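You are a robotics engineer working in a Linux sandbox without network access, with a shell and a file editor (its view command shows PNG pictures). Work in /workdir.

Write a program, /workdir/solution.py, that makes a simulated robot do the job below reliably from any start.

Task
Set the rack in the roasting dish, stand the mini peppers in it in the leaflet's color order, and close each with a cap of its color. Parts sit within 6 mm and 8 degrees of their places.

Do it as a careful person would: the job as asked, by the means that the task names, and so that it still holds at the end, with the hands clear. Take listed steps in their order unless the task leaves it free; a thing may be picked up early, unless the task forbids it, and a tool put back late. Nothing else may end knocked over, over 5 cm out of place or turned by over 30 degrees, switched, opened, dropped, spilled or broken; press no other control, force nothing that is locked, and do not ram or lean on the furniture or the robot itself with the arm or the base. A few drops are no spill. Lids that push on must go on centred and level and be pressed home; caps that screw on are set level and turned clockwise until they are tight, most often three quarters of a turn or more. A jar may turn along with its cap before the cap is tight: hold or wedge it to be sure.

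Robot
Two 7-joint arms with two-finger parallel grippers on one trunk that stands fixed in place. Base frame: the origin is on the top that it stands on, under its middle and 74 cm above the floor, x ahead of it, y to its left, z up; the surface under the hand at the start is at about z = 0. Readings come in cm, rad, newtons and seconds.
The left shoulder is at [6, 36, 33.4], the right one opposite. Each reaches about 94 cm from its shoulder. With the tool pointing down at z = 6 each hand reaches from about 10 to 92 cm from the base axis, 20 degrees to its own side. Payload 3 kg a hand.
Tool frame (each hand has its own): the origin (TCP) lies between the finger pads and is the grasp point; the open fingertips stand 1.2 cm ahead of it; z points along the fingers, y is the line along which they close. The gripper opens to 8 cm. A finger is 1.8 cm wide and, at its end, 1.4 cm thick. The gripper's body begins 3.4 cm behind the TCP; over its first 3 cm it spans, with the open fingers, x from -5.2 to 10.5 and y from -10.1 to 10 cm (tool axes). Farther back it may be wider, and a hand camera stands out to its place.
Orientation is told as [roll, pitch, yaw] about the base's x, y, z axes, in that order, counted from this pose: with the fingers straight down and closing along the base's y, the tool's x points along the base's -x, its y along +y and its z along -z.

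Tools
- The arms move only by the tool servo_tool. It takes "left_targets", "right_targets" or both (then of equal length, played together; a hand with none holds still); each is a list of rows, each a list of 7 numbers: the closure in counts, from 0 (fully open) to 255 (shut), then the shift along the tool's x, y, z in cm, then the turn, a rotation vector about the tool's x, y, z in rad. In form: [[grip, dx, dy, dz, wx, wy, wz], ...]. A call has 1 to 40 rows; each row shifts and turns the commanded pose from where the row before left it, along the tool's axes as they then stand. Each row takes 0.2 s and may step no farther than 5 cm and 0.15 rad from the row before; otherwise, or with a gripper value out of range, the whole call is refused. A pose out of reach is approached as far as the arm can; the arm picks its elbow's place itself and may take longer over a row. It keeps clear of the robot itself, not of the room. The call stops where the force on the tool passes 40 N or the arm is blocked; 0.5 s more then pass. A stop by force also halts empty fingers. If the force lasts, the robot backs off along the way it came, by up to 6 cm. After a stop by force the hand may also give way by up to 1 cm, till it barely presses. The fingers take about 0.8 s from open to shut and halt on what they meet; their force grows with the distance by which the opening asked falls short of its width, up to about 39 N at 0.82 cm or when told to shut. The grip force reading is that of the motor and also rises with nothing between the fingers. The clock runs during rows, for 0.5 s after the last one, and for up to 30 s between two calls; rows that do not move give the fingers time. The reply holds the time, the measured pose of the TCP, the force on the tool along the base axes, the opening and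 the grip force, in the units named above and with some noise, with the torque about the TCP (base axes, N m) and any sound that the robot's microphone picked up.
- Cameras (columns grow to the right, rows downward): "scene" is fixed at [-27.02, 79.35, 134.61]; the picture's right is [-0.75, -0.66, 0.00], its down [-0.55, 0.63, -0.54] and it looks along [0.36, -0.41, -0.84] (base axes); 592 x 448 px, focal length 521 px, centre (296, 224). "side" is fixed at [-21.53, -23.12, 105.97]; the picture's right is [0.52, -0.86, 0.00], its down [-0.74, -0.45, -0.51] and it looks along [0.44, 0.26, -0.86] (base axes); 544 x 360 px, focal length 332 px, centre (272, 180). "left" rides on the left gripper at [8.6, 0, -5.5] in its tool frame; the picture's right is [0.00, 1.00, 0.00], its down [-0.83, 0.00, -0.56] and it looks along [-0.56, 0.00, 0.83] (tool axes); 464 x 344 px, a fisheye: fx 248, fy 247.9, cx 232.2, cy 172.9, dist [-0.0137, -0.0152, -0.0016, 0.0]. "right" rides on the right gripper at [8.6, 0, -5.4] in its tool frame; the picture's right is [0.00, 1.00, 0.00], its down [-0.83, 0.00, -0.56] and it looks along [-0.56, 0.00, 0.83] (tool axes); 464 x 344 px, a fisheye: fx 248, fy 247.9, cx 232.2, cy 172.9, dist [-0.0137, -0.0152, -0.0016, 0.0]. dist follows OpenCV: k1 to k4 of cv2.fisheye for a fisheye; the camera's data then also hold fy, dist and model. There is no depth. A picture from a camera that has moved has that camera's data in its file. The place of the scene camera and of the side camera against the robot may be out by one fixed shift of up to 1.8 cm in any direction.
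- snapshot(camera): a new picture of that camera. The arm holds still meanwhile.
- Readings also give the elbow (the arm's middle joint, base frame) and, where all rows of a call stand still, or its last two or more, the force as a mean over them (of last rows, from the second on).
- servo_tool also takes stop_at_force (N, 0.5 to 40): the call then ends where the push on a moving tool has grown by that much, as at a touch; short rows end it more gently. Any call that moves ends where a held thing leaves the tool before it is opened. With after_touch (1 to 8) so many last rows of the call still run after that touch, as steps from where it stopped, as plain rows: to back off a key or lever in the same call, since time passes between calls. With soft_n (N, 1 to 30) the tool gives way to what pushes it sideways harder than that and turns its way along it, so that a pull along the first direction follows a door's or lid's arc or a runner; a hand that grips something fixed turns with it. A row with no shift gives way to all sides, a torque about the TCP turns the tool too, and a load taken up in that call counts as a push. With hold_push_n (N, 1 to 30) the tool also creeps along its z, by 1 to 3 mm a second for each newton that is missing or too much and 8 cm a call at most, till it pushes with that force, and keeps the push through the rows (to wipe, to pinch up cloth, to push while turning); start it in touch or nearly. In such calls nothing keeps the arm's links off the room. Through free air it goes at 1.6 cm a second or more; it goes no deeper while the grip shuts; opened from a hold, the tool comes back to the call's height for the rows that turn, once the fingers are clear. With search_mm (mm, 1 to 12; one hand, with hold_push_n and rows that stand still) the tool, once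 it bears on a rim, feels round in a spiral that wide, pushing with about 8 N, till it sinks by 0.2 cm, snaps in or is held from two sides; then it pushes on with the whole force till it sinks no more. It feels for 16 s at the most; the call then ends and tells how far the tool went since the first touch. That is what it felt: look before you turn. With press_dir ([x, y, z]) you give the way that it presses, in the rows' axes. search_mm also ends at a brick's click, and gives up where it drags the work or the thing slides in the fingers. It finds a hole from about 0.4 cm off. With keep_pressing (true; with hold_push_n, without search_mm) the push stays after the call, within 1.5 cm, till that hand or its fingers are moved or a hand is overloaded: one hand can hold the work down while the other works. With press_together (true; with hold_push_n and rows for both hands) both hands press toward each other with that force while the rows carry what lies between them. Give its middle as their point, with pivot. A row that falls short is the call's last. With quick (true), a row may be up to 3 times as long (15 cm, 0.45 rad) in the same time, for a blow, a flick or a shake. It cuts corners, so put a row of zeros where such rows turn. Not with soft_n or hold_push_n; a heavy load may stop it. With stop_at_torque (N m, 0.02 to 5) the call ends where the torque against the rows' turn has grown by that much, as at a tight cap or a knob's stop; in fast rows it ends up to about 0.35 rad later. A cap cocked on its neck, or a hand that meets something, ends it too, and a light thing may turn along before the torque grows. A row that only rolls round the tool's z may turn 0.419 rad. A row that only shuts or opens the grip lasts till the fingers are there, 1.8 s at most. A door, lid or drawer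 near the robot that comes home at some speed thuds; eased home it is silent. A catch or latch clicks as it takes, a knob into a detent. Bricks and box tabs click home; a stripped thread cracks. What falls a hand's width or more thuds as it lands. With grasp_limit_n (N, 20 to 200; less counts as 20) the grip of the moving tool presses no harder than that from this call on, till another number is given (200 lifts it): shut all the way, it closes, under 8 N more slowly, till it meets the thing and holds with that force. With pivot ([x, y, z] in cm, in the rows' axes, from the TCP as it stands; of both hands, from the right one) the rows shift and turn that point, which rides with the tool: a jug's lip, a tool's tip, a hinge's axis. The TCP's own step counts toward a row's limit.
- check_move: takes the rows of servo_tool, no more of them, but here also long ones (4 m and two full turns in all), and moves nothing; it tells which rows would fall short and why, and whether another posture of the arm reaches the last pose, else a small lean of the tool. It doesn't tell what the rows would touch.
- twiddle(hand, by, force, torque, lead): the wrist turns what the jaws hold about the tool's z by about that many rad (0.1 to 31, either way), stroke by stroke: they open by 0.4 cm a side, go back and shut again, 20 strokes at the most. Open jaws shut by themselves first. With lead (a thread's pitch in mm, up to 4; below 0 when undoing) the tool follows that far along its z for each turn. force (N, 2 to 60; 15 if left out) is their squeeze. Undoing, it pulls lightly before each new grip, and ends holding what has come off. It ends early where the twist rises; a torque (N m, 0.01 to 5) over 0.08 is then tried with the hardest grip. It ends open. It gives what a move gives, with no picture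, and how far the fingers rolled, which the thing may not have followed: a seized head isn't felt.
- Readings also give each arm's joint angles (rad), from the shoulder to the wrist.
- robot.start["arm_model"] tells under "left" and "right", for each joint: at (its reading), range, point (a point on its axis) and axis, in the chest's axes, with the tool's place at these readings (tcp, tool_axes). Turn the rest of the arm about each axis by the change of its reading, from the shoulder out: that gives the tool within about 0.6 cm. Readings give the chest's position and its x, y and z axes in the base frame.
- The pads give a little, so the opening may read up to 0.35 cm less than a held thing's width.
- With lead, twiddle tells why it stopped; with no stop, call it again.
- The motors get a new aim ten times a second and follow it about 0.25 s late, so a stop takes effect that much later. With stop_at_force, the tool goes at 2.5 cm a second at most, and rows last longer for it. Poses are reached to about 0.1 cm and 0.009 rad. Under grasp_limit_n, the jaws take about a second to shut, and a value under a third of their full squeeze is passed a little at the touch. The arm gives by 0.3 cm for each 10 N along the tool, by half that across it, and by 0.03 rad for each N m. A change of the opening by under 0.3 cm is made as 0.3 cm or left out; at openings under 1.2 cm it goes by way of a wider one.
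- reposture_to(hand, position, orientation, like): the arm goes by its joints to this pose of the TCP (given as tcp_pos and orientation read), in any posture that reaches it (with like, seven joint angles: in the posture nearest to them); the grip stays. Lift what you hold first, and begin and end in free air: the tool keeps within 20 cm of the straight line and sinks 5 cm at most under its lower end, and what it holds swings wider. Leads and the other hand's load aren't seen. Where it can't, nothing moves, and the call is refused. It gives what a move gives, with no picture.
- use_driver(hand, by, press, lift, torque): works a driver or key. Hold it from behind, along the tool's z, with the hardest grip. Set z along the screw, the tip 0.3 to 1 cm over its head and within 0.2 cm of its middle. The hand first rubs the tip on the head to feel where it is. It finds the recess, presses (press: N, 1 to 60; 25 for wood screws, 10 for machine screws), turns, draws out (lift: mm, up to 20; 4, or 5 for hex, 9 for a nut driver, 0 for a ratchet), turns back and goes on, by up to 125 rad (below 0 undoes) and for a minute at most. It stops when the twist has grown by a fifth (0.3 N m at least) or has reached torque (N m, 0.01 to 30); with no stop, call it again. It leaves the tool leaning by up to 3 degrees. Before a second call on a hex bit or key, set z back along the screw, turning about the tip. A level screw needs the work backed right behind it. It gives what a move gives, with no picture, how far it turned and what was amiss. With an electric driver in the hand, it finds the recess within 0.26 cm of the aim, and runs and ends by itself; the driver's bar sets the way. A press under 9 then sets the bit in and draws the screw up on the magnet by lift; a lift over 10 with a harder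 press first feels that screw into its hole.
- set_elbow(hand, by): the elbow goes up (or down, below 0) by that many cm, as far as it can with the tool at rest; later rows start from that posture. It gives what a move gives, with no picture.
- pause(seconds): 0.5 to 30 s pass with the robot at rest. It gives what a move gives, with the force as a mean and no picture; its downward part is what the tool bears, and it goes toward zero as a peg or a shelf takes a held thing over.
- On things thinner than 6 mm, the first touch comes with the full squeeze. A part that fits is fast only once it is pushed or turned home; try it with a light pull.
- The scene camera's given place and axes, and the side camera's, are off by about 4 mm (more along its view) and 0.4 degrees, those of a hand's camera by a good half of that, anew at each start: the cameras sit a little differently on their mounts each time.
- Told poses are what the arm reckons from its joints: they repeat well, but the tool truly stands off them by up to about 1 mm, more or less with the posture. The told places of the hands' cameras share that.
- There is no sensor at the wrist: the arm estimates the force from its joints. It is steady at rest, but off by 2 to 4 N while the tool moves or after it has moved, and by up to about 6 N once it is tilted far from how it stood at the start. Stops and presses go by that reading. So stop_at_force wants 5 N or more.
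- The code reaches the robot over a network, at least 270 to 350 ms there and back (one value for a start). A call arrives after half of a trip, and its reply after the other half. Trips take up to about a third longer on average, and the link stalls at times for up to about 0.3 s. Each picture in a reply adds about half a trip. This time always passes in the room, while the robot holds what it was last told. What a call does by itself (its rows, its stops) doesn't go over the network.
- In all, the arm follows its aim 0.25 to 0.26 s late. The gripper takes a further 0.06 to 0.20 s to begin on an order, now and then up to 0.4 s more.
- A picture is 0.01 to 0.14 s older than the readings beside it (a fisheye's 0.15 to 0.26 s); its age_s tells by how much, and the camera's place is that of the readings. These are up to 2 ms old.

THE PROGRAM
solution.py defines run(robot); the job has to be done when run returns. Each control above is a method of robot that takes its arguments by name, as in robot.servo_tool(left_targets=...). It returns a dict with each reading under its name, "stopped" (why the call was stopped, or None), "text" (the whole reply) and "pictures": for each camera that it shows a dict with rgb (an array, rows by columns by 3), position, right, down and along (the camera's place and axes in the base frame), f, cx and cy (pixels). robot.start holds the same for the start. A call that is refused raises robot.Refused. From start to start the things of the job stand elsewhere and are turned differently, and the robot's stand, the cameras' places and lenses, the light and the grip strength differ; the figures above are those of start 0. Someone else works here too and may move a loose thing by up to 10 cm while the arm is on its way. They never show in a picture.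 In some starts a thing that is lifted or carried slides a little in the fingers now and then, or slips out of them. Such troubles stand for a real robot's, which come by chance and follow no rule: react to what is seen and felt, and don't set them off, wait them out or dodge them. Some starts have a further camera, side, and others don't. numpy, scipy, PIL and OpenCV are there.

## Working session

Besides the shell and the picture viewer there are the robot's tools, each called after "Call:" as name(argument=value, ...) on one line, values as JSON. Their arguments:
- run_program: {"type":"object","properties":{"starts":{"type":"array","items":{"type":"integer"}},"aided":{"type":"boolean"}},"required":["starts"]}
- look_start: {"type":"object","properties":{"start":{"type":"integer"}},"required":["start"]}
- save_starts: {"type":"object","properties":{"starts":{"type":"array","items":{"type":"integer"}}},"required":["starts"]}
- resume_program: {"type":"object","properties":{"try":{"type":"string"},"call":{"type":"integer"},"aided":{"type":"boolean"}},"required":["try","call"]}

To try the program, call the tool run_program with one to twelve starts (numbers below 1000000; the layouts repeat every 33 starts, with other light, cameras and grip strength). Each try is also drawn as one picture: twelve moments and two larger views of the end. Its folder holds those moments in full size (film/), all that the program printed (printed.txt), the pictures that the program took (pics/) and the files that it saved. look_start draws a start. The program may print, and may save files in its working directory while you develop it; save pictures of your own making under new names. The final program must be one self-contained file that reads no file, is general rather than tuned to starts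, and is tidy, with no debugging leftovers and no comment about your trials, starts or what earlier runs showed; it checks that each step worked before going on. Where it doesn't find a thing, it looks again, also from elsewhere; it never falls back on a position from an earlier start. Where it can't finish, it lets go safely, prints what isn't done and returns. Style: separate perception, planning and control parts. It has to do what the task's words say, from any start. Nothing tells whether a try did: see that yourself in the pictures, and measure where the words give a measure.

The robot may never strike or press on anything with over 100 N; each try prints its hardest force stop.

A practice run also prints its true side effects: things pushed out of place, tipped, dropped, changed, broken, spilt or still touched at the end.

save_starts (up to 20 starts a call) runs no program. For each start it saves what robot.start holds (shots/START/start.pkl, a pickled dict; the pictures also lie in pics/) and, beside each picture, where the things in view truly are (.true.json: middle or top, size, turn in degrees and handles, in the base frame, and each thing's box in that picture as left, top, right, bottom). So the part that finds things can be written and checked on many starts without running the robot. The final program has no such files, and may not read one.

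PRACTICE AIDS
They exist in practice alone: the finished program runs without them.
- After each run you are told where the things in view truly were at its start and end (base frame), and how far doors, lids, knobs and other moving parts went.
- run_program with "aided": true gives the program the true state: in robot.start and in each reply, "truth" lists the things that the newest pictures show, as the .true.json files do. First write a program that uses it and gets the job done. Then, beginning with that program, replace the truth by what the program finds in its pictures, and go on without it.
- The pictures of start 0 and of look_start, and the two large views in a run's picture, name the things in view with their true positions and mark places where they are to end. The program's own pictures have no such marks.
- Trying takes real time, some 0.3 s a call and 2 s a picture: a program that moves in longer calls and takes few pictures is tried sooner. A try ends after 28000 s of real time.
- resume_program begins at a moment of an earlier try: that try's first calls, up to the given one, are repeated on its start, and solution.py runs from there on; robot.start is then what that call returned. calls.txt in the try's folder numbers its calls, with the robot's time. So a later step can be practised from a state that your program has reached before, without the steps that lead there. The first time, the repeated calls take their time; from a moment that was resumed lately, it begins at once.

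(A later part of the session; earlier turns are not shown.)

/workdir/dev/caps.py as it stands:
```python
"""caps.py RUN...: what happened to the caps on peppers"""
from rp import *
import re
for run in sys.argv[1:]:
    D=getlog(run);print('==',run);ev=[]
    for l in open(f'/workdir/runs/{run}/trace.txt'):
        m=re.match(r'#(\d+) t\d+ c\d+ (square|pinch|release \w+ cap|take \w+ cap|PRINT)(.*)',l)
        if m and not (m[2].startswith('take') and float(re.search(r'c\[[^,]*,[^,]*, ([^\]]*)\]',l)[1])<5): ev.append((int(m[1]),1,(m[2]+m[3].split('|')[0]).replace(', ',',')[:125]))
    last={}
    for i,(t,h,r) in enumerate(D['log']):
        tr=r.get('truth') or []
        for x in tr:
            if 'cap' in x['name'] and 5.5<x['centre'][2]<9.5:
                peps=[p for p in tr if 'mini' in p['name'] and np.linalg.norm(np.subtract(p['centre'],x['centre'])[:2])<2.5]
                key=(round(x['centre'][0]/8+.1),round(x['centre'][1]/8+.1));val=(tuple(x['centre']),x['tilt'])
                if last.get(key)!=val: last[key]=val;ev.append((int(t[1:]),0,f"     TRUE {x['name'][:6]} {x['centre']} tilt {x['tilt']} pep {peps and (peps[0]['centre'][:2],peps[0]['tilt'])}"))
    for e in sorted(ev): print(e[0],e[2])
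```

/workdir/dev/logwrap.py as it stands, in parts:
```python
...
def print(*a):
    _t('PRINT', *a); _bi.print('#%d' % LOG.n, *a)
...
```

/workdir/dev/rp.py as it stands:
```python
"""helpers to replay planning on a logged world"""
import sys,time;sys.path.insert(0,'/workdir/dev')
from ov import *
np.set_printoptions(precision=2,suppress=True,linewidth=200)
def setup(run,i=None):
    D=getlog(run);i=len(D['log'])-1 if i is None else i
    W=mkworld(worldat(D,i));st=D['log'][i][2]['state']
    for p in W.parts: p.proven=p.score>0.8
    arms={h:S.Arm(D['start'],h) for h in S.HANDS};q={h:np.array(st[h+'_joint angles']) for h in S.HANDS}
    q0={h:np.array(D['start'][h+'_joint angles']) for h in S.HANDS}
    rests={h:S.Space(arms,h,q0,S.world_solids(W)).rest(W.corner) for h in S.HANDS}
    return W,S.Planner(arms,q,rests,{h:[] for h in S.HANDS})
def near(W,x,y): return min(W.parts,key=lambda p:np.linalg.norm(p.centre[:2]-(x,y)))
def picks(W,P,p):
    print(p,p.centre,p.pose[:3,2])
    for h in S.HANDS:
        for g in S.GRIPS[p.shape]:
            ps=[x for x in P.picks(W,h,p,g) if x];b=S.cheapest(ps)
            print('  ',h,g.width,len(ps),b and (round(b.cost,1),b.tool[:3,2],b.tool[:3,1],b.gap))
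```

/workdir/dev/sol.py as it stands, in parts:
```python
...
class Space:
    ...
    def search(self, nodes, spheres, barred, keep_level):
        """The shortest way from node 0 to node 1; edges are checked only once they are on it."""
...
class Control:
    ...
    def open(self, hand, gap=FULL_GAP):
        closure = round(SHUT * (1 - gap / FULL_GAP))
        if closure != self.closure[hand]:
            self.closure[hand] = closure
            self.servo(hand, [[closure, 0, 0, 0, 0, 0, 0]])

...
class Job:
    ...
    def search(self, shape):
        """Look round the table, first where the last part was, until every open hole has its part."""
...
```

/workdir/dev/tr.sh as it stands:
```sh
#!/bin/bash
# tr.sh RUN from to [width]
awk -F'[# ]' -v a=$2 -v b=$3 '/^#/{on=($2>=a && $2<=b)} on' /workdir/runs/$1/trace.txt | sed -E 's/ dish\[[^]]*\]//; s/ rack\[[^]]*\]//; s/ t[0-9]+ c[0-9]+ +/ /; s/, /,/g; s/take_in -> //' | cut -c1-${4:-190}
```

View /workdir/view/a.png

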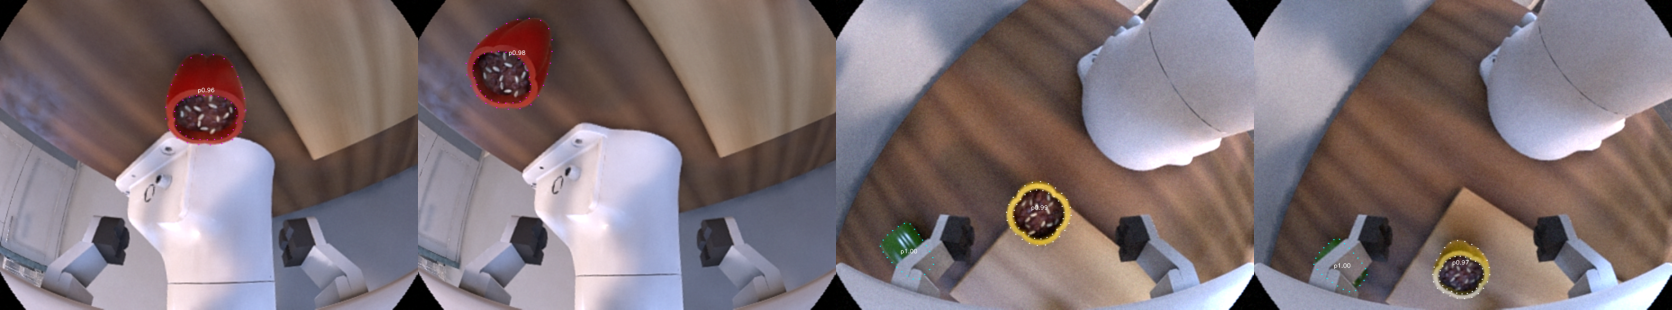

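Call:
run_program(starts=[32,27,3], aided=true)

```text
start 32: the program ran to its end; ended at 407 s after 207 calls; force stops 0; side effects: none; picture: runs/021_start32/film.png
truly, at the start (base frame, cm): cream roasting dish middle [30.6, 18.5, 1.7], turned -83.0 degrees; steel pepper rack middle [29.5, 62.3, 2.5], turned -91.0 degrees; red mini pepper middle [13.5, -23.1, 2.8], turned 52.0 degrees; red pepper cap middle [52.9, 54.2, 2.9], turned -91.0 degrees; yellow mini pepper middle [32.0, -7.6, 3.8], turned -156.0 degrees; yellow pepper cap middle [44.9, 46.6, 2.9], turned -51.0 degrees; green mini pepper middle [32.6, -41.6, 2.8], turned 59.0 degrees; green pepper cap middle [44.7, 73.9, 2.9], turned 133.0 degrees; orange mini pepper middle [22.0, -24.0, 3.8], turned 34.0 degrees; orange pepper cap middle [52.9, 62.0, 2.9], turned 29.0 degrees; orange mini pepper middle [30.0, -18.7, 3.8], turned 12.0 degrees; orange pepper cap middle [58.6, 46.1, 2.3], turned -170.0 degrees; green mini pepper middle [20.6, -8.5, 3.8], turned 163.0 degrees; green pepper cap middle [44.9, 54.3, 2.9], turned 109.0 degrees; yellow mini pepper middle [23.4, -38.4, 3.8], turned 128.0 degrees; yellow pepper cap middle [53.0, 69.8, 2.9], turned 149.0 degrees
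truly, at the end (base frame, cm): cream roasting dish middle [30.6, 18.5, 1.7], turned -83.0 degrees; steel pepper rack middle [30.6, 18.4, 2.9], turned -83.0 degrees; red mini pepper middle [33.5, 30.7, 3.2], turned -1.0 degrees; red pepper cap middle [52.9, 54.2, 2.9], turned -91.0 degrees; yellow mini pepper middle [34.4, 23.0, 3.2], turned -137.0 degrees; yellow pepper cap middle [44.9, 46.6, 2.9], turned -51.0 degrees; green mini pepper middle [35.4, 14.9, 3.2], turned 52.0 degrees; green pepper cap middle [44.7, 73.9, 2.9], turned 133.0 degrees; orange mini pepper middle [25.0, 30.0, 3.2], turned 33.0 degrees; orange pepper cap middle [52.9, 62.0, 2.9], turned 29.0 degrees; orange mini pepper middle [36.3, 7.1, 3.2], turned 36.0 degrees; orange pepper cap middle [58.6, 46.1, 2.3], turned -170.0 degrees; green mini pepper middle [25.7, 21.8, 3.2], turned -135.0 degrees; green pepper cap middle [44.9, 54.3, 2.9], turned 109.0 degrees; yellow mini pepper middle [26.6, 13.9, 3.2], turned 52.0 degrees; yellow pepper cap middle [53.0, 69.8, 2.9], turned 149.0 degrees
#188 Trying again: the orange cap can't be taken as it lies.
#207 Not in place: orange cap 1, green cap 2, yellow cap 3, red cap 4, red cap 5, yellow cap 6, green cap 7, orange cap 8.
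cpu 59 pics 56 t 406.5

start 27: the program ran to its end; ended at 1030 s after 520 calls; force stops 0; side effects: none; picture: runs/021_start27/film.png
truly, at the start (base frame, cm): cream roasting dish middle [31.3, 19.0, 1.7], turned -86.0 degrees; steel pepper rack middle [27.3, 60.4, 2.5], turned -97.0 degrees; red mini pepper middle [25.1, -10.8, 3.8], turned 73.0 degrees; red pepper cap middle [57.5, 54.4, 2.4], turned -173.0 degrees; yellow mini pepper middle [37.9, -6.4, 3.8], turned 8.0 degrees; yellow pepper cap middle [44.0, 46.9, 2.9], turned -50.0 degrees; green mini pepper middle [36.6, -45.4, 2.3], turned -12.0 degrees; green pepper cap middle [43.4, 72.1, 2.9], turned 75.0 degrees; orange mini pepper middle [24.7, -26.5, 3.8], turned -15.0 degrees; orange pepper cap middle [51.9, 62.4, 2.9], turned 30.0 degrees; orange mini pepper middle [35.9, -15.0, 3.8], turned 52.0 degrees; orange pepper cap middle [52.4, 43.8, 2.9], turned -13.0 degrees; green mini pepper middle [15.5, -21.6, 2.8], turned -122.0 degrees; green pepper cap middle [44.0, 54.6, 2.9], turned 110.0 degrees; yellow mini pepper middle [22.1, -38.1, 3.8], turned -177.0 degrees; yellow pepper cap middle [52.7, 76.4, 2.3], turned -110.0 degrees
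truly, at the end (base frame, cm): cream roasting dish middle [31.3, 19.0, 1.7], turned -86.0 degrees; steel pepper rack middle [31.2, 19.2, 2.9], turned -86.0 degrees; red mini pepper middle [34.6, 31.4, 3.2], turned 49.0 degrees; red pepper cap middle [34.5, 31.4, 7.3], turned 13.0 degrees; yellow mini pepper middle [27.3, 14.7, 3.2], turned 15.0 degrees; yellow pepper cap middle [27.2, 14.7, 7.3], turned -175.0 degrees; green mini pepper middle [35.8, 15.5, 3.2], turned 175.0 degrees; green pepper cap middle [35.8, 15.5, 7.3], turned -86.0 degrees; orange mini pepper middle [36.3, 7.5, 3.2], turned -47.0 degrees; orange pepper cap middle [25.9, 30.7, 7.3], turned -63.0 degrees; orange mini pepper middle [26.1, 30.6, 3.2], turned 20.0 degrees; orange pepper cap middle [36.3, 7.6, 7.3], turned -66.0 degrees; green mini pepper middle [26.6, 22.8, 3.2], turned -163.0 degrees; green pepper cap middle [26.6, 22.7, 7.3], turned 13.0 degrees; yellow mini pepper middle [35.0, 23.4, 3.2], turned 56.0 degrees; yellow pepper cap middle [35.1, 23.2, 7.3], turned 86.0 degrees
#282 Trying again: the red cap slipped out of the fingers.
#507 Trying again: no cap can be brought to its place.
#520 Not in place: red cap 5.
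cpu 125 pics 134 t 1029.6

start 3: the program ran to its end; ended at 438 s after 209 calls; force stops 0; side effects: none; picture: runs/021_start3/film.png
truly, at the start (base frame, cm): cream roasting dish middle [30.3, 18.4, 1.7], turned -83.0 degrees; steel pepper rack middle [28.5, 63.0, 2.5], turned -92.0 degrees; red mini pepper middle [24.7, -22.2, 3.8], turned -7.0 degrees; red pepper cap middle [54.0, 54.9, 2.9], turned -86.0 degrees; yellow mini pepper middle [28.8, -10.1, 3.8], turned 171.0 degrees; yellow pepper cap middle [46.6, 46.7, 2.9], turned -46.0 degrees; green mini pepper middle [44.2, -38.7, 2.3], turned 66.0 degrees; green pepper cap middle [44.8, 73.3, 2.9], turned -128.0 degrees; orange mini pepper middle [17.0, -24.9, 2.8], turned -12.0 degrees; orange pepper cap middle [53.5, 62.6, 2.9], turned 34.0 degrees; orange mini pepper middle [33.6, -19.7, 3.8], turned 10.0 degrees; orange pepper cap middle [54.5, 47.2, 2.9], turned 74.0 degrees; green mini pepper middle [16.4, -11.4, 2.8], turned -80.0 degrees; green pepper cap middle [46.1, 54.4, 2.9], turned 114.0 degrees; yellow mini pepper middle [20.8, -37.1, 3.8], turned -79.0 degrees; yellow pepper cap middle [52.8, 76.7, 2.3], turned 114.0 degrees
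truly, at the end (base frame, cm): cream roasting dish middle [30.3, 18.4, 1.7], turned -83.0 degrees; steel pepper rack middle [30.3, 18.3, 2.9], turned -83.0 degrees; red mini pepper middle [27.6, 6.0, 3.2], turned -63.0 degrees; red pepper cap middle [54.0, 54.9, 2.9], turned -86.0 degrees; yellow mini pepper middle [34.3, 23.0, 3.2], turned -138.0 degrees; yellow pepper cap middle [46.6, 46.7, 2.9], turned -46.0 degrees; green mini pepper middle [35.1, 15.0, 3.2], turned 131.0 degrees; green pepper cap middle [44.8, 73.3, 2.9], turned -128.0 degrees; orange mini pepper middle [36.0, 7.1, 3.2], turned -43.0 degrees; orange pepper cap middle [50.8, 68.1, 2.9], turned 25.0 degrees; orange mini pepper middle [24.6, 29.8, 3.2], turned -7.0 degrees; orange pepper cap middle [54.5, 47.2, 2.9], turned 74.0 degrees; green mini pepper middle [25.7, 21.9, 3.2], turned -162.0 degrees; green pepper cap middle [46.1, 54.4, 2.9], turned 114.0 degrees; yellow mini pepper middle [26.4, 13.4, 3.2], turned -64.0 degrees; yellow pepper cap middle [52.8, 76.7, 2.3], turned 114.0 degrees
#185 Trying again: the orange cap is not where it was.
#190 Trying again: the orange cap can't be taken as it lies.
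#209 Not in place: orange cap 1, green cap 2, yellow cap 3, red cap 4, red cap 5, yellow cap 6, green cap 7, orange cap 8.
cpu 58 pics 56 t 437.4
```

```bash
cd /workdir && export OMP_NUM_THREADS=1 && cd dev && python3 caps.py 021_start27 | cut -c1-110; cd ..; tail -22 runs/021_start27/trace.txt | cut -c1-100; grep -n "^#190" runs/021_start3/trace.txt | cut -c1-150; grep next_move runs/021_start3/trace.txt | tail -3
```

```text
== 021_start27
209 release orange cap c[25.57,29.88,7.24] tilt0 s0.88 v1
212      TRUE orange [25.9, 30.3, 7.7] tilt 12 pep ([26.1, 30.6], 0)
215 take orange cap c[25.64,30.27,6.6] tilt16 s0.98 v2 
223 release orange cap c[25.97,30.72,6.88] tilt0 s0.93 v1
226      TRUE orange [25.9, 30.6, 7.3] tilt 0 pep ([26.1, 30.6], 0)
239 release green cap c[26.33,23.73,7.15] tilt0 s0.97 v1
242      TRUE green  [26.5, 23.2, 7.8] tilt 15 pep ([26.6, 22.8], 0)
256 release red cap c[34.97,32.02,7.17] tilt0 s0.85 v1
262 take green cap c[26.29,23.62,6.6] tilt16 s0.97 v2 
270 release green cap c[26.66,22.79,6.87] tilt0 s0.97 v1
273      TRUE green  [26.6, 22.7, 7.3] tilt 0 pep ([26.6, 22.8], 0)
276 take red cap c[34.88,32.04,6.6] tilt16 s0.96 v3 
282 PRINT Trying again: the red cap slipped out of the fingers.
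308      TRUE orange [25.9, 30.7, 7.3] tilt 0 pep ([26.1, 30.6], 0)
391 release red cap c[34.56,31.43,6.91] tilt0 s0.88 v1
394      TRUE red pe [34.5, 31.4, 7.3] tilt 0 pep ([34.6, 31.4], 0)
406 release yellow cap c[27.97,14.31,7.18] tilt0 s0.91 v1
409      TRUE yellow [27.6, 14.6, 7.7] tilt 11 pep ([27.3, 14.7], 0)
424 release yellow cap c[35.27,22.89,7.16] tilt0 s0.94 v1
427      TRUE yellow [35.1, 23.2, 7.3] tilt 0 pep ([35.0, 23.4], 0)
431 take yellow cap c[27.79,14.57,6.6] tilt16 s0.98 v3 
439 release yellow cap c[27.25,14.75,6.77] tilt0 s0.93 v1
442      TRUE yellow [27.2, 14.7, 7.3] tilt 0 pep ([27.3, 14.7], 0)
455 release green cap c[35.26,15.96,7.14] tilt0 s0.82 v1
458      TRUE green  [35.5, 15.7, 7.7] tilt 13 pep ([35.8, 15.4], 0)
470 release orange cap c[36.94,7.49,7.3] tilt0 s0.81 v1
473      TRUE orange [36.7, 7.5, 7.7] tilt 12 pep ([36.3, 7.4], 0)
477 take green cap c[35.41,16.18,6.6] tilt16 s0.99 v3 
485 release green cap c[35.86,15.48,6.92] tilt0 s0.92 v1
488      TRUE green  [35.8, 15.5, 7.3] tilt 0 pep ([35.8, 15.5], 0)
491 take orange cap c[36.82,7.67,6.6] tilt16 s0.90 v2 
501 release orange cap c[36.5,7.45,6.81] tilt0 s0.93 v1
504      TRUE orange [36.3, 7.6, 7.3] tilt 0 pep ([36.3, 7.5], 0)
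507 PRINT Trying again: no cap can be brought to its place.
520 PRINT Not in place: red cap 5.
   orange pepper c[26.07, 30.71, 3.3] tilt0 s0.70 v3
   green pepper c[26.6, 22.89, 3.3] tilt0 s0.97 v3
   yellow pepper c[27.26, 14.73, 3.3] tilt0 s0.97 v3
   yellow pepper c[35.06, 23.46, 3.31] tilt0 s0.98 v3
   red pepper c[27.79, 6.83, 3.3] tilt0 s0.92 v3
   orange pepper c[36.34, 7.61, 3.3] tilt0 s0.97 v3
   green pepper c[35.81, 15.66, 3.3] tilt0 s0.97 v2
   orange cap c[25.87, 30.76, 6.55] tilt1 s0.99 v3
   green cap c[26.7, 22.79, 6.65] tilt1 s1.00 v3
   red cap c[28.55, 32.46, 2.86] tilt133 s0.99 v1 UNPROVEN
   red pepper c[34.56, 31.45, 3.3] tilt0 s0.77 v3
   yellow pepper c[12.36, 100.28, 2.55] tilt86 s0.81 v1 UNPROVEN
   red cap c[34.47, 31.53, 6.52] tilt1 s0.90 v3
   yellow cap c[35.11, 23.28, 6.62] tilt1 s0.98 v3
   yellow cap c[27.16, 14.81, 6.66] tilt0 s0.99 v3
   red pepper c[37.43, 98.44, 2.43] tilt84 s0.76 v1 UNPROVEN
   red pepper c[17.67, 87.36, 2.94] tilt1 s0.81 v1 UNPROVEN
   green cap c[35.84, 15.62, 6.54] tilt0 s0.99 v3
   orange cap c[36.41, 7.61, 6.49] tilt1 s0.99 v1
#519 t1027 c125    repos left [42.09, 47.02, 29.24] gap 5.71 F [0.1, 0.0, -0.9]   
#520 t1030 c125    repos left [41.94, 60.99, 43.41] gap 5.71 F [0.8, 0.4, -0.4]   
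#520 t1030 c125 PRINT Not in place: red cap 5.
256:#190 t402 c46 take_in -> pic45 9P 8C dish[30.43, 18.53, -82.9] rack[30.39, 18.43, 0.4, -82.84]
257:#190 t402 c47 PRINT Trying again: the orange cap can't be taken as it lies.
258:#190 t402 c47 next_move -> orange cap hole 7 cost 5.9
#204 t425 c55 next_move -> orange cap hole 7 cost 3.8
#205 t425 c56 next_move -> orange cap hole 7 cost 3.8
#206 t425 c57 next_move -> orange cap hole 7 cost 3.8
```

```bash
cd /workdir && export OMP_NUM_THREADS=1 && dev/tr.sh 021_start27 276 290 170; dev/tr.sh 021_start27 504 520 120 | grep -E "pic|PRINT"; python3 dev/ov.py 021_start27 3 1.1 $(dev/tr.sh 021_start27 274 292 | grep -oE "pic[0-9]+" | tr -d pic | head -4) 131 133
```

```text
#276 pic63 8P 8C
#276 take red cap c[34.88,32.04,6.6] tilt16 s0.96 v3 | left tcp[34.7,31.8,7.6] z[-0.19,0.15,-0.97] cost1.4 | left tcp[34.5,31.5,7.5] z[-0.34,-0.05,-0.94] cost0.5
#277 servo left [34.63,31.81,13.62] gap 6.94 F [-0.3,0.8,0.5]   
#278 servo left [34.65,31.81,7.53] gap 6.94 F [0.1,-0.4,0.3] {'stop_at_force': 8.0}  
#279 servo left [34.67,31.82,7.56] gap 5.07 F [0.8,0.3,0.8] {'grasp_limit_n': 20}  
#280 servo left [34.7,31.98,16.48] gap 5.07 F [-0.1,0.1,-1.7]   
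#280 plan_place -> left tcp[34.5,31.5,7.5] z[-0.34,-0.04,-0.94] cost0.5
#281 repos left [34.51,31.45,16.5] gap 1.84 F [-0.1,0.6,-1.0]   
#282 servo left [34.51,31.43,16.48] gap 7.99 F [0.6,1.2,-0.7]   
#282 PRINT Trying again: the red cap slipped out of the fingers.
#282 search 
#283 repos left [36.05,31.4,25.82] gap 7.99 F [1.4,-0.1,-0.7]   
#284 pic64 8P 7C
#285 repos left [41.5,35.86,25.76] gap 7.99 F [-0.5,0.0,-0.6]   
#286 pic65 8P 7C
#287 repos left [32.74,18.99,25.76] gap 7.99 F [1.1,0.8,-0.5]   
#288 pic66 8P 7C
#289 repos left [39.5,17.86,25.77] gap 7.99 F [-0.2,1.2,-0.4]   
#290 pic67 8P 7C
#504 pic121 11P 8C
#507 pic122 11P 8C
#507 PRINT Trying again: no cap can be brought to its place.
#508 pic123 11P 8C
#509 pic124 11P 8C
#510 pic125 11P 8C
#511 pic126 11P 8C
#512 pic127 11P 8C
#513 pic128 11P 8C
#514 pic129 11P 8C
#515 pic130 11P 8C
#516 pic131 11P 8C
#517 pic132 11P 8C
#518 pic133 11P 8C
#520 PRINT Not in place: red cap 5.
```

View /workdir/view/a.png

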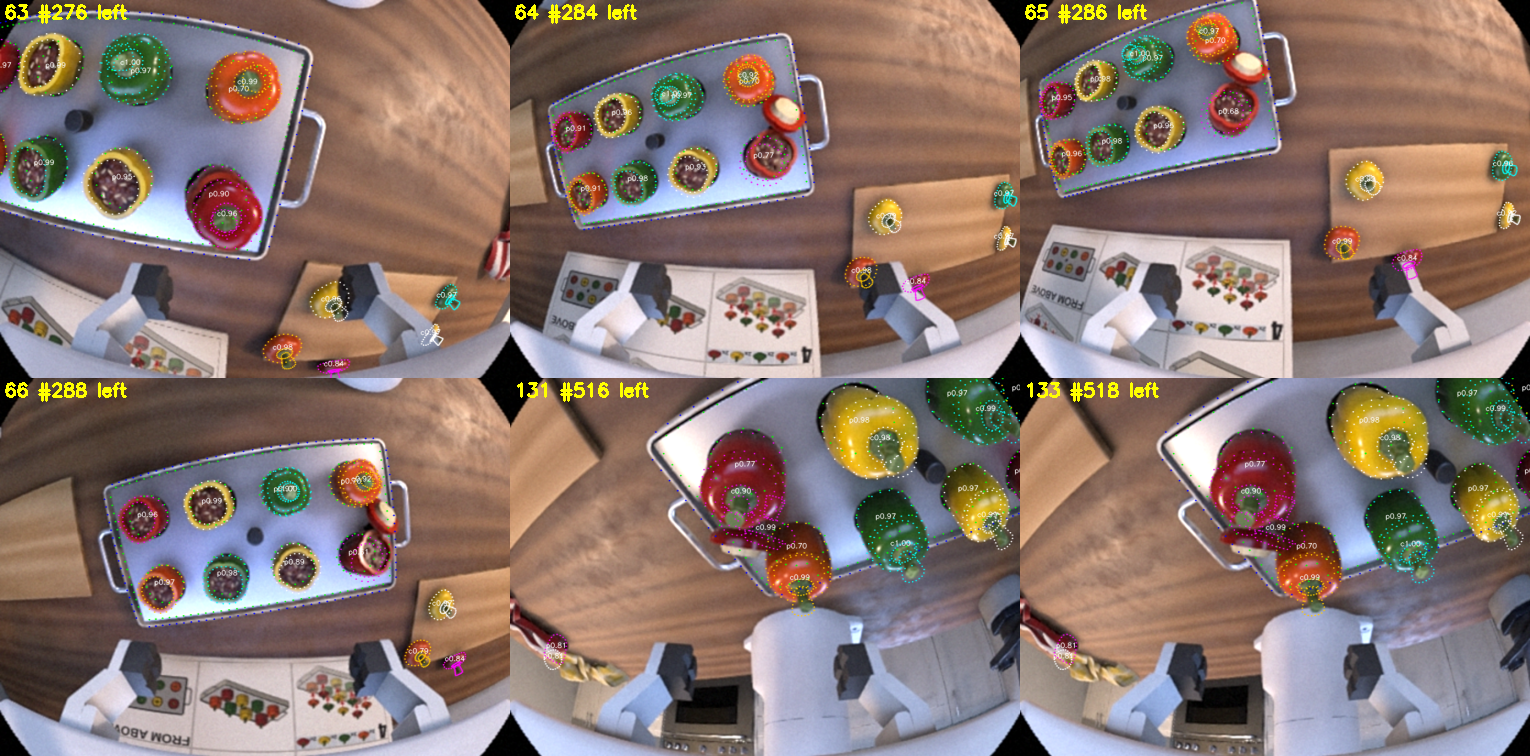

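```bash
cd /workdir && python3 - <<'E'
import re,glob,numpy as np
gaps=[]
for f in sorted(glob.glob('runs/01[4-9]*/trace.txt')+glob.glob('runs/02*/trace.txt')):
    L=open(f).read().split('\n');tk=None
    for i,l in enumerate(L):
        if ' take ' in l and 'take_in' not in l: tk=l;n0=int(l.split()[0][1:]);t0=int(l.split()[1][1:])
        if 'grasp_limit_n' in l and tk and ' cap ' in tk:
            gaps.append((float(re.search(r'gap ([\d.]+)',l)[1]),float(re.search(r'c\[[^,]*, [^,]*, ([^\]]*)\]',tk)[1])>5))
        if 'slipped' in l:
            print(f[5:17],l.split()[0],'calls after take',int(l.split()[0][1:])-n0,re.search(r'take (\w+ \w+ c\[[^\]]*\] tilt\d+)',tk)[1],'at',re.search(r'\[[^\]]*\]',L[i-1])[0] if '[' in L[i-1] else L[i-2][:80])
g=np.array(gaps);print(np.percentile(g[g[:,1]==0,0],[0,1,5,50,95,99,100]),sorted(g[g[:,1]==1,0]))
E
```

```text
014_start17/ #110 calls after take 6 yellow pepper c[19.69, -35.98, 3.94] tilt3 at [26.87, -28.11, 14.85]
014_start17/ #123 calls after take 6 yellow pepper c[32.4, -12.48, 3.96] tilt2 at [21.54, 16.03, 13.96]
015_start17/ #180 calls after take 5 red pepper c[46.53, -20.47, 3.03] tilt1 at [46.54, -20.4, 12.89]
015_start19/ #40 calls after take 5 steel rack c[28.02, 50.5, 2.4] tilt0 at [28.21, 50.61, 13.49]
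015_start19/ #219 calls after take 5 yellow pepper c[43.91, -32.47, 2.74] tilt87 at [45.23, -32.44, 8.66]
016_start17/ #190 calls after take 6 orange pepper c[29.11, -16.5, 3.52] tilt90 at [30.09, -14.15, 12.82]
018_start18/ #118 calls after take 5 red pepper c[24.79, -18.72, 3.95] tilt1 at [24.74, -18.76, 12.38]
019_start26/ #163 calls after take 5 orange pepper c[17.82, -10.96, 3.89] tilt0 at [17.94, -11.0, 11.55]
019_start27/ #63 calls after take 5 orange pepper c[35.86, -14.89, 3.95] tilt1 at [35.84, -15.04, 14.22]
019_start27/ #343 calls after take 5 green cap c[35.92, 15.2, 6.55] tilt24 at [36.11, 14.79, 10.98]
019_start30/ #91 calls after take 5 green pepper c[44.78, -18.34, 2.44] tilt86 at [45.94, -18.63, 10.97]
020_start3/t #344 calls after take 5 green cap c[25.56, 22.75, 6.98] tilt1 at [25.58, 22.65, 10.9]
021_start27/ #282 calls after take 6 red cap c[34.88, 32.04, 6.6] tilt16 at [34.51, 31.43, 16.48]
[0.   4.37 4.42 4.49 4.55 4.56 4.58] [np.float64(3.94), np.float64(4.05), np.float64(4.18), np.float64(4.2), np.float64(4.38), np.float64(4.42), np.float64(4.45), np.float64(4.47), np.float64(4.47), np.float64(4.47), np.float64(4.47), np.float64(4.49), np.float64(4.49), np.float64(4.49), np.float64(4.49), np.float64(4.51), np.float64(4.51), np.float64(4.51), np.float64(4.51), np.float64(4.52), np.float64(4.52), np.float64(4.52), np.float64(4.52), np.float64(4.52), np.float64(4.56), np.float64(4.56), np.float64(4.75), np.float64(5.07)]
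```

```bash
cd /workdir && ls && wc -l src/* && cat src/60_transfer*
```

```text
dev
pics
runs
shots
solution.py
src
start0
view
   120 src/00_head.py
   174 src/10_model.py
   180 src/20_view.py
   199 src/25_things.py
   356 src/30_parts.py
   168 src/35_eyes.py
   139 src/40_arm.py
   125 src/45_solids.py
   159 src/50_plan.py
   305 src/60_transfer.py
    81 src/70_control.py
   463 src/80_job.py
  2469 total
# ----------------------------------------------------------------------------------------------
# Planning: grips, and where to take a part next
# ----------------------------------------------------------------------------------------------

HOVER, HOVER_PLAY = 9.0, 3.0
LEVELS = (0.0, 1.0, 2.5, 4.5, 6.5, HOVER)
SPINS = pose(rotation=turn(UP, np.radians(np.arange(0, 360, 15))))
SKEWS = pose(rotation=Rotation.from_rotvec([(0.2, 0, 0), (-0.2, 0, 0), (0, 0, 0.25), (0, 0, -0.25)]).as_matrix())
RELEASE_PLAY, EASY_COST = 1.2, 9.0


@dataclass
class Grips:
    """Ways to hold a part across one width: tool poses in the part's frame, and their costs."""
    tools: np.ndarray
    width: float
    costs: np.ndarray


def side_grips(heights, width, contact, lean=0.0, straight_cost=0.0):
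    """Grips across the part's axis at every pitch. The pads touch it contact ahead of the TCP;
    lean moves that spot toward the lower corner of pitched pads."""
    pitch, height = grid(np.radians(np.arange(-180, 180, 10)), heights).T
    turned = turn((0, 1, 0), pitch) @ TOOL_DOWN
    spot = np.stack(np.broadcast_arrays(-lean * np.sin(pitch) * (np.cos(pitch) > 0), 0.0, contact), -1)
    tools = pose(np.outer(height, UP) - (turned @ spot[..., None])[..., 0], turned)
    return Grips(tools, width, 0.5 * np.abs(height - heights[0]) + straight_cost * (np.abs(np.sin(pitch)) < 0.1))


def knob_grips():
    grips = side_grips((4.0,), 2 * KNOB_RADIUS, 0.4)
    return Grips((SPINS[:, None] @ grips.tools).reshape(-1, 4, 4), grips.width, np.tile(grips.costs, len(SPINS)))


def end_grips():
    """Grips of a pepper from its bottom to its mouth, deep and shallow, at twice as many spins."""
    turned = [((0, 0, 1), (side, 0, 0), (0, side, 0)) for side in (1, -1)]
    tools = [pose(rotation=turn(UP, spin)) @ pose((-short, 0, PEPPER_HEIGHT / 2), turned)
             for short, spin in grid((0.2, 0.8), np.radians((0, 7.5)))]
    return Grips(np.concatenate(tools), PEPPER_HEIGHT, np.repeat((1.0, 2.0), 4))


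# Pads that lie straight along a pepper's ribs are apt to cling to it.
GRIPS = {RACK: [knob_grips()], PEPPER: [side_grips((3.9, 4.5, 3.2), 4.9, 0.4, straight_cost=1.5), end_grips()],
         CAP: [side_grips((1.05,), 4.6, 0.7, lean=0.9)]}
HIGH_CAP_GRIPS = [side_grips((1.45,), 4.6, 0.7, lean=0.9)]      # they keep off the pepper under a cap


@dataclass
class Stop:
    """One end of a transfer: the tool's pose, the posture above it and the fingers' opening."""
    hand: str
    tool: np.ndarray
    hover: np.ndarray
    gap: float
    part_pose: np.ndarray
    cost: float
    skew: np.ndarray = field(default_factory=pose)      # of the fingers; the part turns by it as they close


@dataclass
class Transfer:
    part: Part
    pick: Stop
    place: Stop
    width: float
    cost: float


@dataclass
class Move:
    """A transfer and its end: a hole, one of some poses aside, or for the rack the dish."""
    transfer: Transfer
    hole: int = None
    aside: np.ndarray = None

    def goals(self, world, part):
        """The poses at which the part may be left as the world now stands; None if there is none."""
        if part.shape is RACK:
            return spun(RACK, raised(world.dish, DISH_FLOOR))
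        if any(part is world.seated(part.shape, hole) for hole in range(len(HOLES))):
            return None
        if self.aside is not None:
            return self.aside
        if part.shape is not world.next_shape() or part.colour != world.order[self.hole]:
            return None
        return spun(part.shape, world.aim(part.shape, self.hole))


def on_a_pepper(shape, T):
    return shape is CAP and T[2, 3] > DISH_FLOOR + RACK_TOP + 1.0


def spun(shape, T):
    """The poses that are as good as this one for a part of that shape."""
    if shape is RACK:
        return T @ SPINS[::len(SPINS) // 2]
    return (T if tilt_of(T) < 0.01 else axis_pose(T[:3, 3], T[:3, 2])) @ SPINS


def approaches(space, tools, gap, shunned):
    """For each tool pose: the cost of coming down onto it, and the posture to start from."""
    costs, hovers = np.full(len(tools), np.inf), np.zeros((len(tools), 7))
    spheres = hand_balls(gap)
    keep = np.flatnonzero((tools[:, 2, 2] < -0.3) & (np.abs(tools[:, 2, 1]) < 0.35))
    room = np.full(len(keep), np.inf)
    for level in LEVELS:
        here = space.hand_room(raised(tools[keep], level), spheres)
        room = np.minimum(room, here + (0.5 if level == 0 else 0))
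        keep, room = keep[here > 0.1], room[here > 0.1]
    index, q, strain = space.stances(tools[keep], rolls=24)
    total = (strain + 0.5 * travel(q, space.q) + 4.0 * np.maximum(1.0 - room[index], 0) ** 2
             + 3.0 * (1 + tools[keep[index], 2, 2]) + 4.0 * np.abs(tools[keep[index], 2, 1])
             + 0.03 * np.maximum(-np.sign(space.arm.shoulder[1]) * tools[keep[index], 1, 3], 0))
    order = np.lexsort((total, index))
    best = order[np.arange(len(order)) - np.searchsorted(index[order], index[order]) < 3]
    index, q, total = keep[index[best]], q[best], total[best]
    if len(index) == 0:
        return costs, hovers
    above = raised(tools[index], HOVER)
    way_up = space.arm.follow(q, above)
    room = space.arm_room(way_up[:, 1::2]).min(1)
    reached = np.linalg.norm(space.arm.forward(way_up[:, -1])[0][:, :3, 3] - above[:, :3, 3], axis=1) < 0.2
    total += 2.0 * np.maximum(travel(way_up[:, -1], q) - 0.6, 0) + 0.25 * np.maximum(2.0 - room, 0) ** 2
    total += 1.0 * ~space.arm.akin(way_up[:, -1], space.q, HOVER_PLAY)
    for posture in shunned:
        tool = space.arm.forward(posture)[0]
        alike = (np.abs(dot(above[:, :3, 1], tool[:3, 1])) > 0.9) & (dot(above[:, :3, 2], tool[:3, 2]) > 0.9)
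        total += 2.5 * (alike & (np.linalg.norm(above[:, :3, 3] - tool[:3, 3], axis=1) < 2.5))
        total += 2.5 * (travel(way_up[:, -1], posture) < 0.4)
    good = np.flatnonzero(reached & (room > 0) & (space.arm.slack(way_up).min(1) > 0.1))
    for k in good[np.argsort(-total[good])]:
        costs[index[k]], hovers[index[k]] = total[k], way_up[k, -1]
    return costs, hovers


class Planner:
    """Plans transfers in a given world. The arm that isn't used is taken to be at rest."""

    def __init__(self, arms, postures, rests, shunned):
        self.arms, self.postures, self.rests, self.shunned = arms, postures, rests, shunned
        self.known_picks = {}

    def space(self, world, hand):
        return Space(self.arms, hand, {**self.rests, hand: self.postures[hand]}, world_solids(world))

    def stops(self, world, hand, poses, grips, gap):
        """For each grip: the best stop with the part at one of the poses, or None."""
        tools, gap = poses[:, None] @ grips, min(gap, FULL_GAP)
        costs, hovers = approaches(self.space(world, hand), tools.reshape(-1, 4, 4), gap, self.shunned[hand])
        costs, hovers = costs.reshape(tools.shape[:2]), hovers.reshape(*tools.shape[:2], 7)
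        return [Stop(hand, tools[i, j], hovers[i, j], gap, poses[i], costs[i, j]) if costs[i, j] < np.inf else None
                for j, i in enumerate(costs.argmin(0))]

    def picks(self, world, hand, part, grips):
        """For each grip: the best stop that takes the part, if need be with the fingers askew."""
        def stops(play, extra_cost, skew):
            poses = part.pose[None] if part.shape is RACK else spun(part.shape, part.pose)
            return [stop and replace(stop, cost=stop.cost + extra_cost, skew=skew)
                    for stop in self.stops(world, hand, poses, grips.tools @ skew, grips.width + play)]

        key = (hand, part, id(grips))
        if key not in self.known_picks:
            options = [stops(2.4, 0.0, pose()), stops(1.4, 1.0, pose())]
            if part.shape is not RACK and not any(map(any, options)):
                options = [stops(1.9, 4.0, skew) for skew in SKEWS]
            self.known_picks[key] = [cheapest(alike) for alike in zip(*options)]
        return self.known_picks[key]

    def places(self, world, hand, part, grips, width, goals):
        """For each grip: the best stop that leaves the part at one of the goals."""
        world = world.without(part)
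        others = [solid for other in world.parts for solid in part_solids(other)]
        lowered = np.stack([placed(raised(goals, level), part_balls(part.shape)) for level in LEVELS])
        free = clearance(others, lowered).min(0) > -0.3
        if not free.any():
            return [None] * len(grips)
        return self.stops(world, hand, goals[free], grips, width + RELEASE_PLAY)

    def place(self, world, hand, part, grip, width, goals):
        """The best stop for a part that is held; a pepper or a cap may lean a little, as it rights itself."""
        if part.shape is RACK:
            return self.places(world, hand, part, grip[None], width, goals)[0]
        grip = pose(rotation=turn(UP, np.pi / 2 - np.arctan2(grip[1, 1], grip[0, 1]))) @ grip
        middle = part.shape.middle * UP
        for angles in ((0.0,), (-0.06, 0.06), (-0.12, 0.12)):
            leans = pose(middle, turn((0, 1, 0), angles)) @ pose(-middle)
            stop = cheapest(self.places(world, hand, part, leans @ grip, width, goals))
            if stop:
                return stop
        return None

    def transfer(self, world, part, goals, hands=HANDS):
        """The cheapest way to carry the part to one of the goals in one go: (pick, place, width)."""
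        best, least = None, np.inf
        ways = HIGH_CAP_GRIPS if on_a_pepper(part.shape, part.pose) else GRIPS[part.shape]
        for hand in hands:
            reach = np.linalg.norm(np.vstack([part.centre, goals[0, :3, 3]]) - self.arms[hand].shoulder, axis=1)
            for grips in ways if reach.max() < 94 else ():
                picks = self.picks(world, hand, part, grips)
                usable = [j for j, pick in enumerate(picks) if pick]
                places = self.places(world, hand, part, grips.tools[usable], grips.width, goals) if usable else ()
                for j, place in zip(usable, places):
                    cost = picks[j].cost + grips.costs[j] + place.cost if place else np.inf
                    if cost < least:
                        best, least = Transfer(part, picks[j], place, grips.width, cost), cost
        return best

    def way(self, world, part, goals, stages, limit):
        """The first transfer on a way to the goals with so many stops between, and its goals."""
        if stages == 0:
            transfer = self.transfer(world, part, goals)
            return (transfer, goals) if transfer and transfer.cost < limit else None
        for between in set_down_poses(world, part, self.arms, goals[0, :3, 3], upright=stages == 1):
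            transfer = self.transfer(world, part, between)
            if transfer and transfer.cost < limit:
                moved = replace(part, pose=come_to_rest(part, transfer.place.part_pose))
                later = replace(world, parts=world.without(part).parts + [moved])
                if self.way(later, moved, goals, stages - 1, limit):
                    return transfer, between
        return None

    def next_move(self, world):
        """The handiest move that brings the job on; failing that, one that gets a part out of the way."""
        shape = world.next_shape()
        if shape is RACK:
            in_the_way = [part for part in world.parts
                          if world.in_dish(part) or within(world.rack, RACK_HALF, part.centre)]
            transfer = self.transfer(world, world.rack_part(), spun(RACK, raised(world.dish, DISH_FLOOR)))
            return self.move_aside(world, in_the_way) or (transfer and Move(transfer))
        holes = sorted(world.open_holes(shape), key=lambda hole: min(
            np.linalg.norm(world.seat(PEPPER, hole)[:2, 3] - arm.shoulder[:2]) for arm in self.arms.values()))
        pairs = [(part, hole) for hole in holes for part in world.loose(shape) if part.colour == world.order[hole]]
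        for stages, limit in ((0, EASY_COST), (1, EASY_COST), (0, 2 * EASY_COST), (1, 2 * EASY_COST),
                              (2, 2 * EASY_COST), (0, np.inf), (1, np.inf), (2, np.inf)):
            for part, hole in pairs:
                way = self.way(world, part, spun(shape, world.seat(shape, hole)), stages, limit)
                if way:
                    return Move(way[0], aside=way[1]) if stages else Move(way[0], hole=hole)
        return self.move_aside(world, sorted(world.loose(shape), key=world.in_dish, reverse=True))

    def move_aside(self, world, parts):
        for part in parts:
            for upright in (True, False):
                for goals in set_down_poses(world, part, self.arms, part.centre, upright):
                    transfer = self.transfer(world, part, goals)
                    if transfer:
                        return Move(transfer, aside=goals)
        return None


def cheapest(stops):
    return min(filter(None, stops), key=lambda stop: stop.cost, default=None)


def come_to_rest(part, T):
    """Where a part that is let go at a pose ends: a slightly tilted one rights itself."""
    if tilt_of(T) > 1.2:
        return T
    return pose((*T[:2, 3], body_points(replace(part, pose=T))[:, 2].min()))


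def free_spots(world, part, arms, toward, count=5):
    """Level, roomy spots (x, y, height) on or beside the boards, handy for a part bound for a point."""
    spots = grid(np.arange(16, 62, 2), np.arange(-56, 84, 2), [0])
    near, level = np.zeros(len(spots), bool), np.ones(len(spots), bool)
    for half, board in world.boards:
        inside = within(board, np.array(half) - 3.0, spots)
        near |= within(board, np.array(half) + (4.0, 14.0), spots)
        level &= inside | ~within(board, np.array(half) + 4.5, spots)
        spots[inside, 2] = BOARD_TOP
    spots = spots[near & level]
    obstacles = world_solids(replace(world.without(part), boards=[]))[1:]
    room = clearance(obstacles, balls(spots + 2.5 * UP, 2.6)[:, None], limit=10.0)
    radius = np.array([np.linalg.norm(spots[:, :2] - arm.shoulder[:2], axis=1) for arm in arms.values()])
    cost = (0.03 * (np.linalg.norm(spots - part.centre, axis=1) + np.linalg.norm(spots - toward, axis=1))
            - 0.4 * room + 0.15 * np.maximum(34 - radius.min(0), 0))
    spots, chosen = spots[room > 2.5][np.argsort(cost[room > 2.5])], []
    while len(spots) and len(chosen) < count:
        chosen.append(spots[0])
        spots = spots[np.linalg.norm(spots - spots[0], axis=1) > 9.0]
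    return chosen


def resting_at(part, spot, tilt, headings):
    """Poses of a part that just touches a spot with its axis so far tilted toward the headings."""
    T = pose(rotation=turn((0, 1, 0), tilt))
    lowest, centre = body_points(replace(part, pose=T))[:, 2].min(), replace(part, pose=T).centre
    T[:3, 3] = -centre[0], 0, -lowest
    return pose(spot) @ headings @ T


def set_down_poses(world, part, arms, toward, upright):
    """Sets of poses, best first, at which a part could be put down to take it anew."""
    spots = free_spots(world, part, arms, toward)
    if upright:
        for tilt in (0.0, 0.25) if part.shape is PEPPER else (0.0, 0.45, 0.9):
            for spot in spots:
                yield np.concatenate([resting_at(part, spot, way * tilt, SPINS) for way in {1, -1 if tilt else 1}])
    elif part.shape is PEPPER:
        for spot in spots[:3]:
            for heading in SPINS[::4]:
                yield spun(PEPPER, resting_at(part, spot, PEPPER.rests[1], heading))
```

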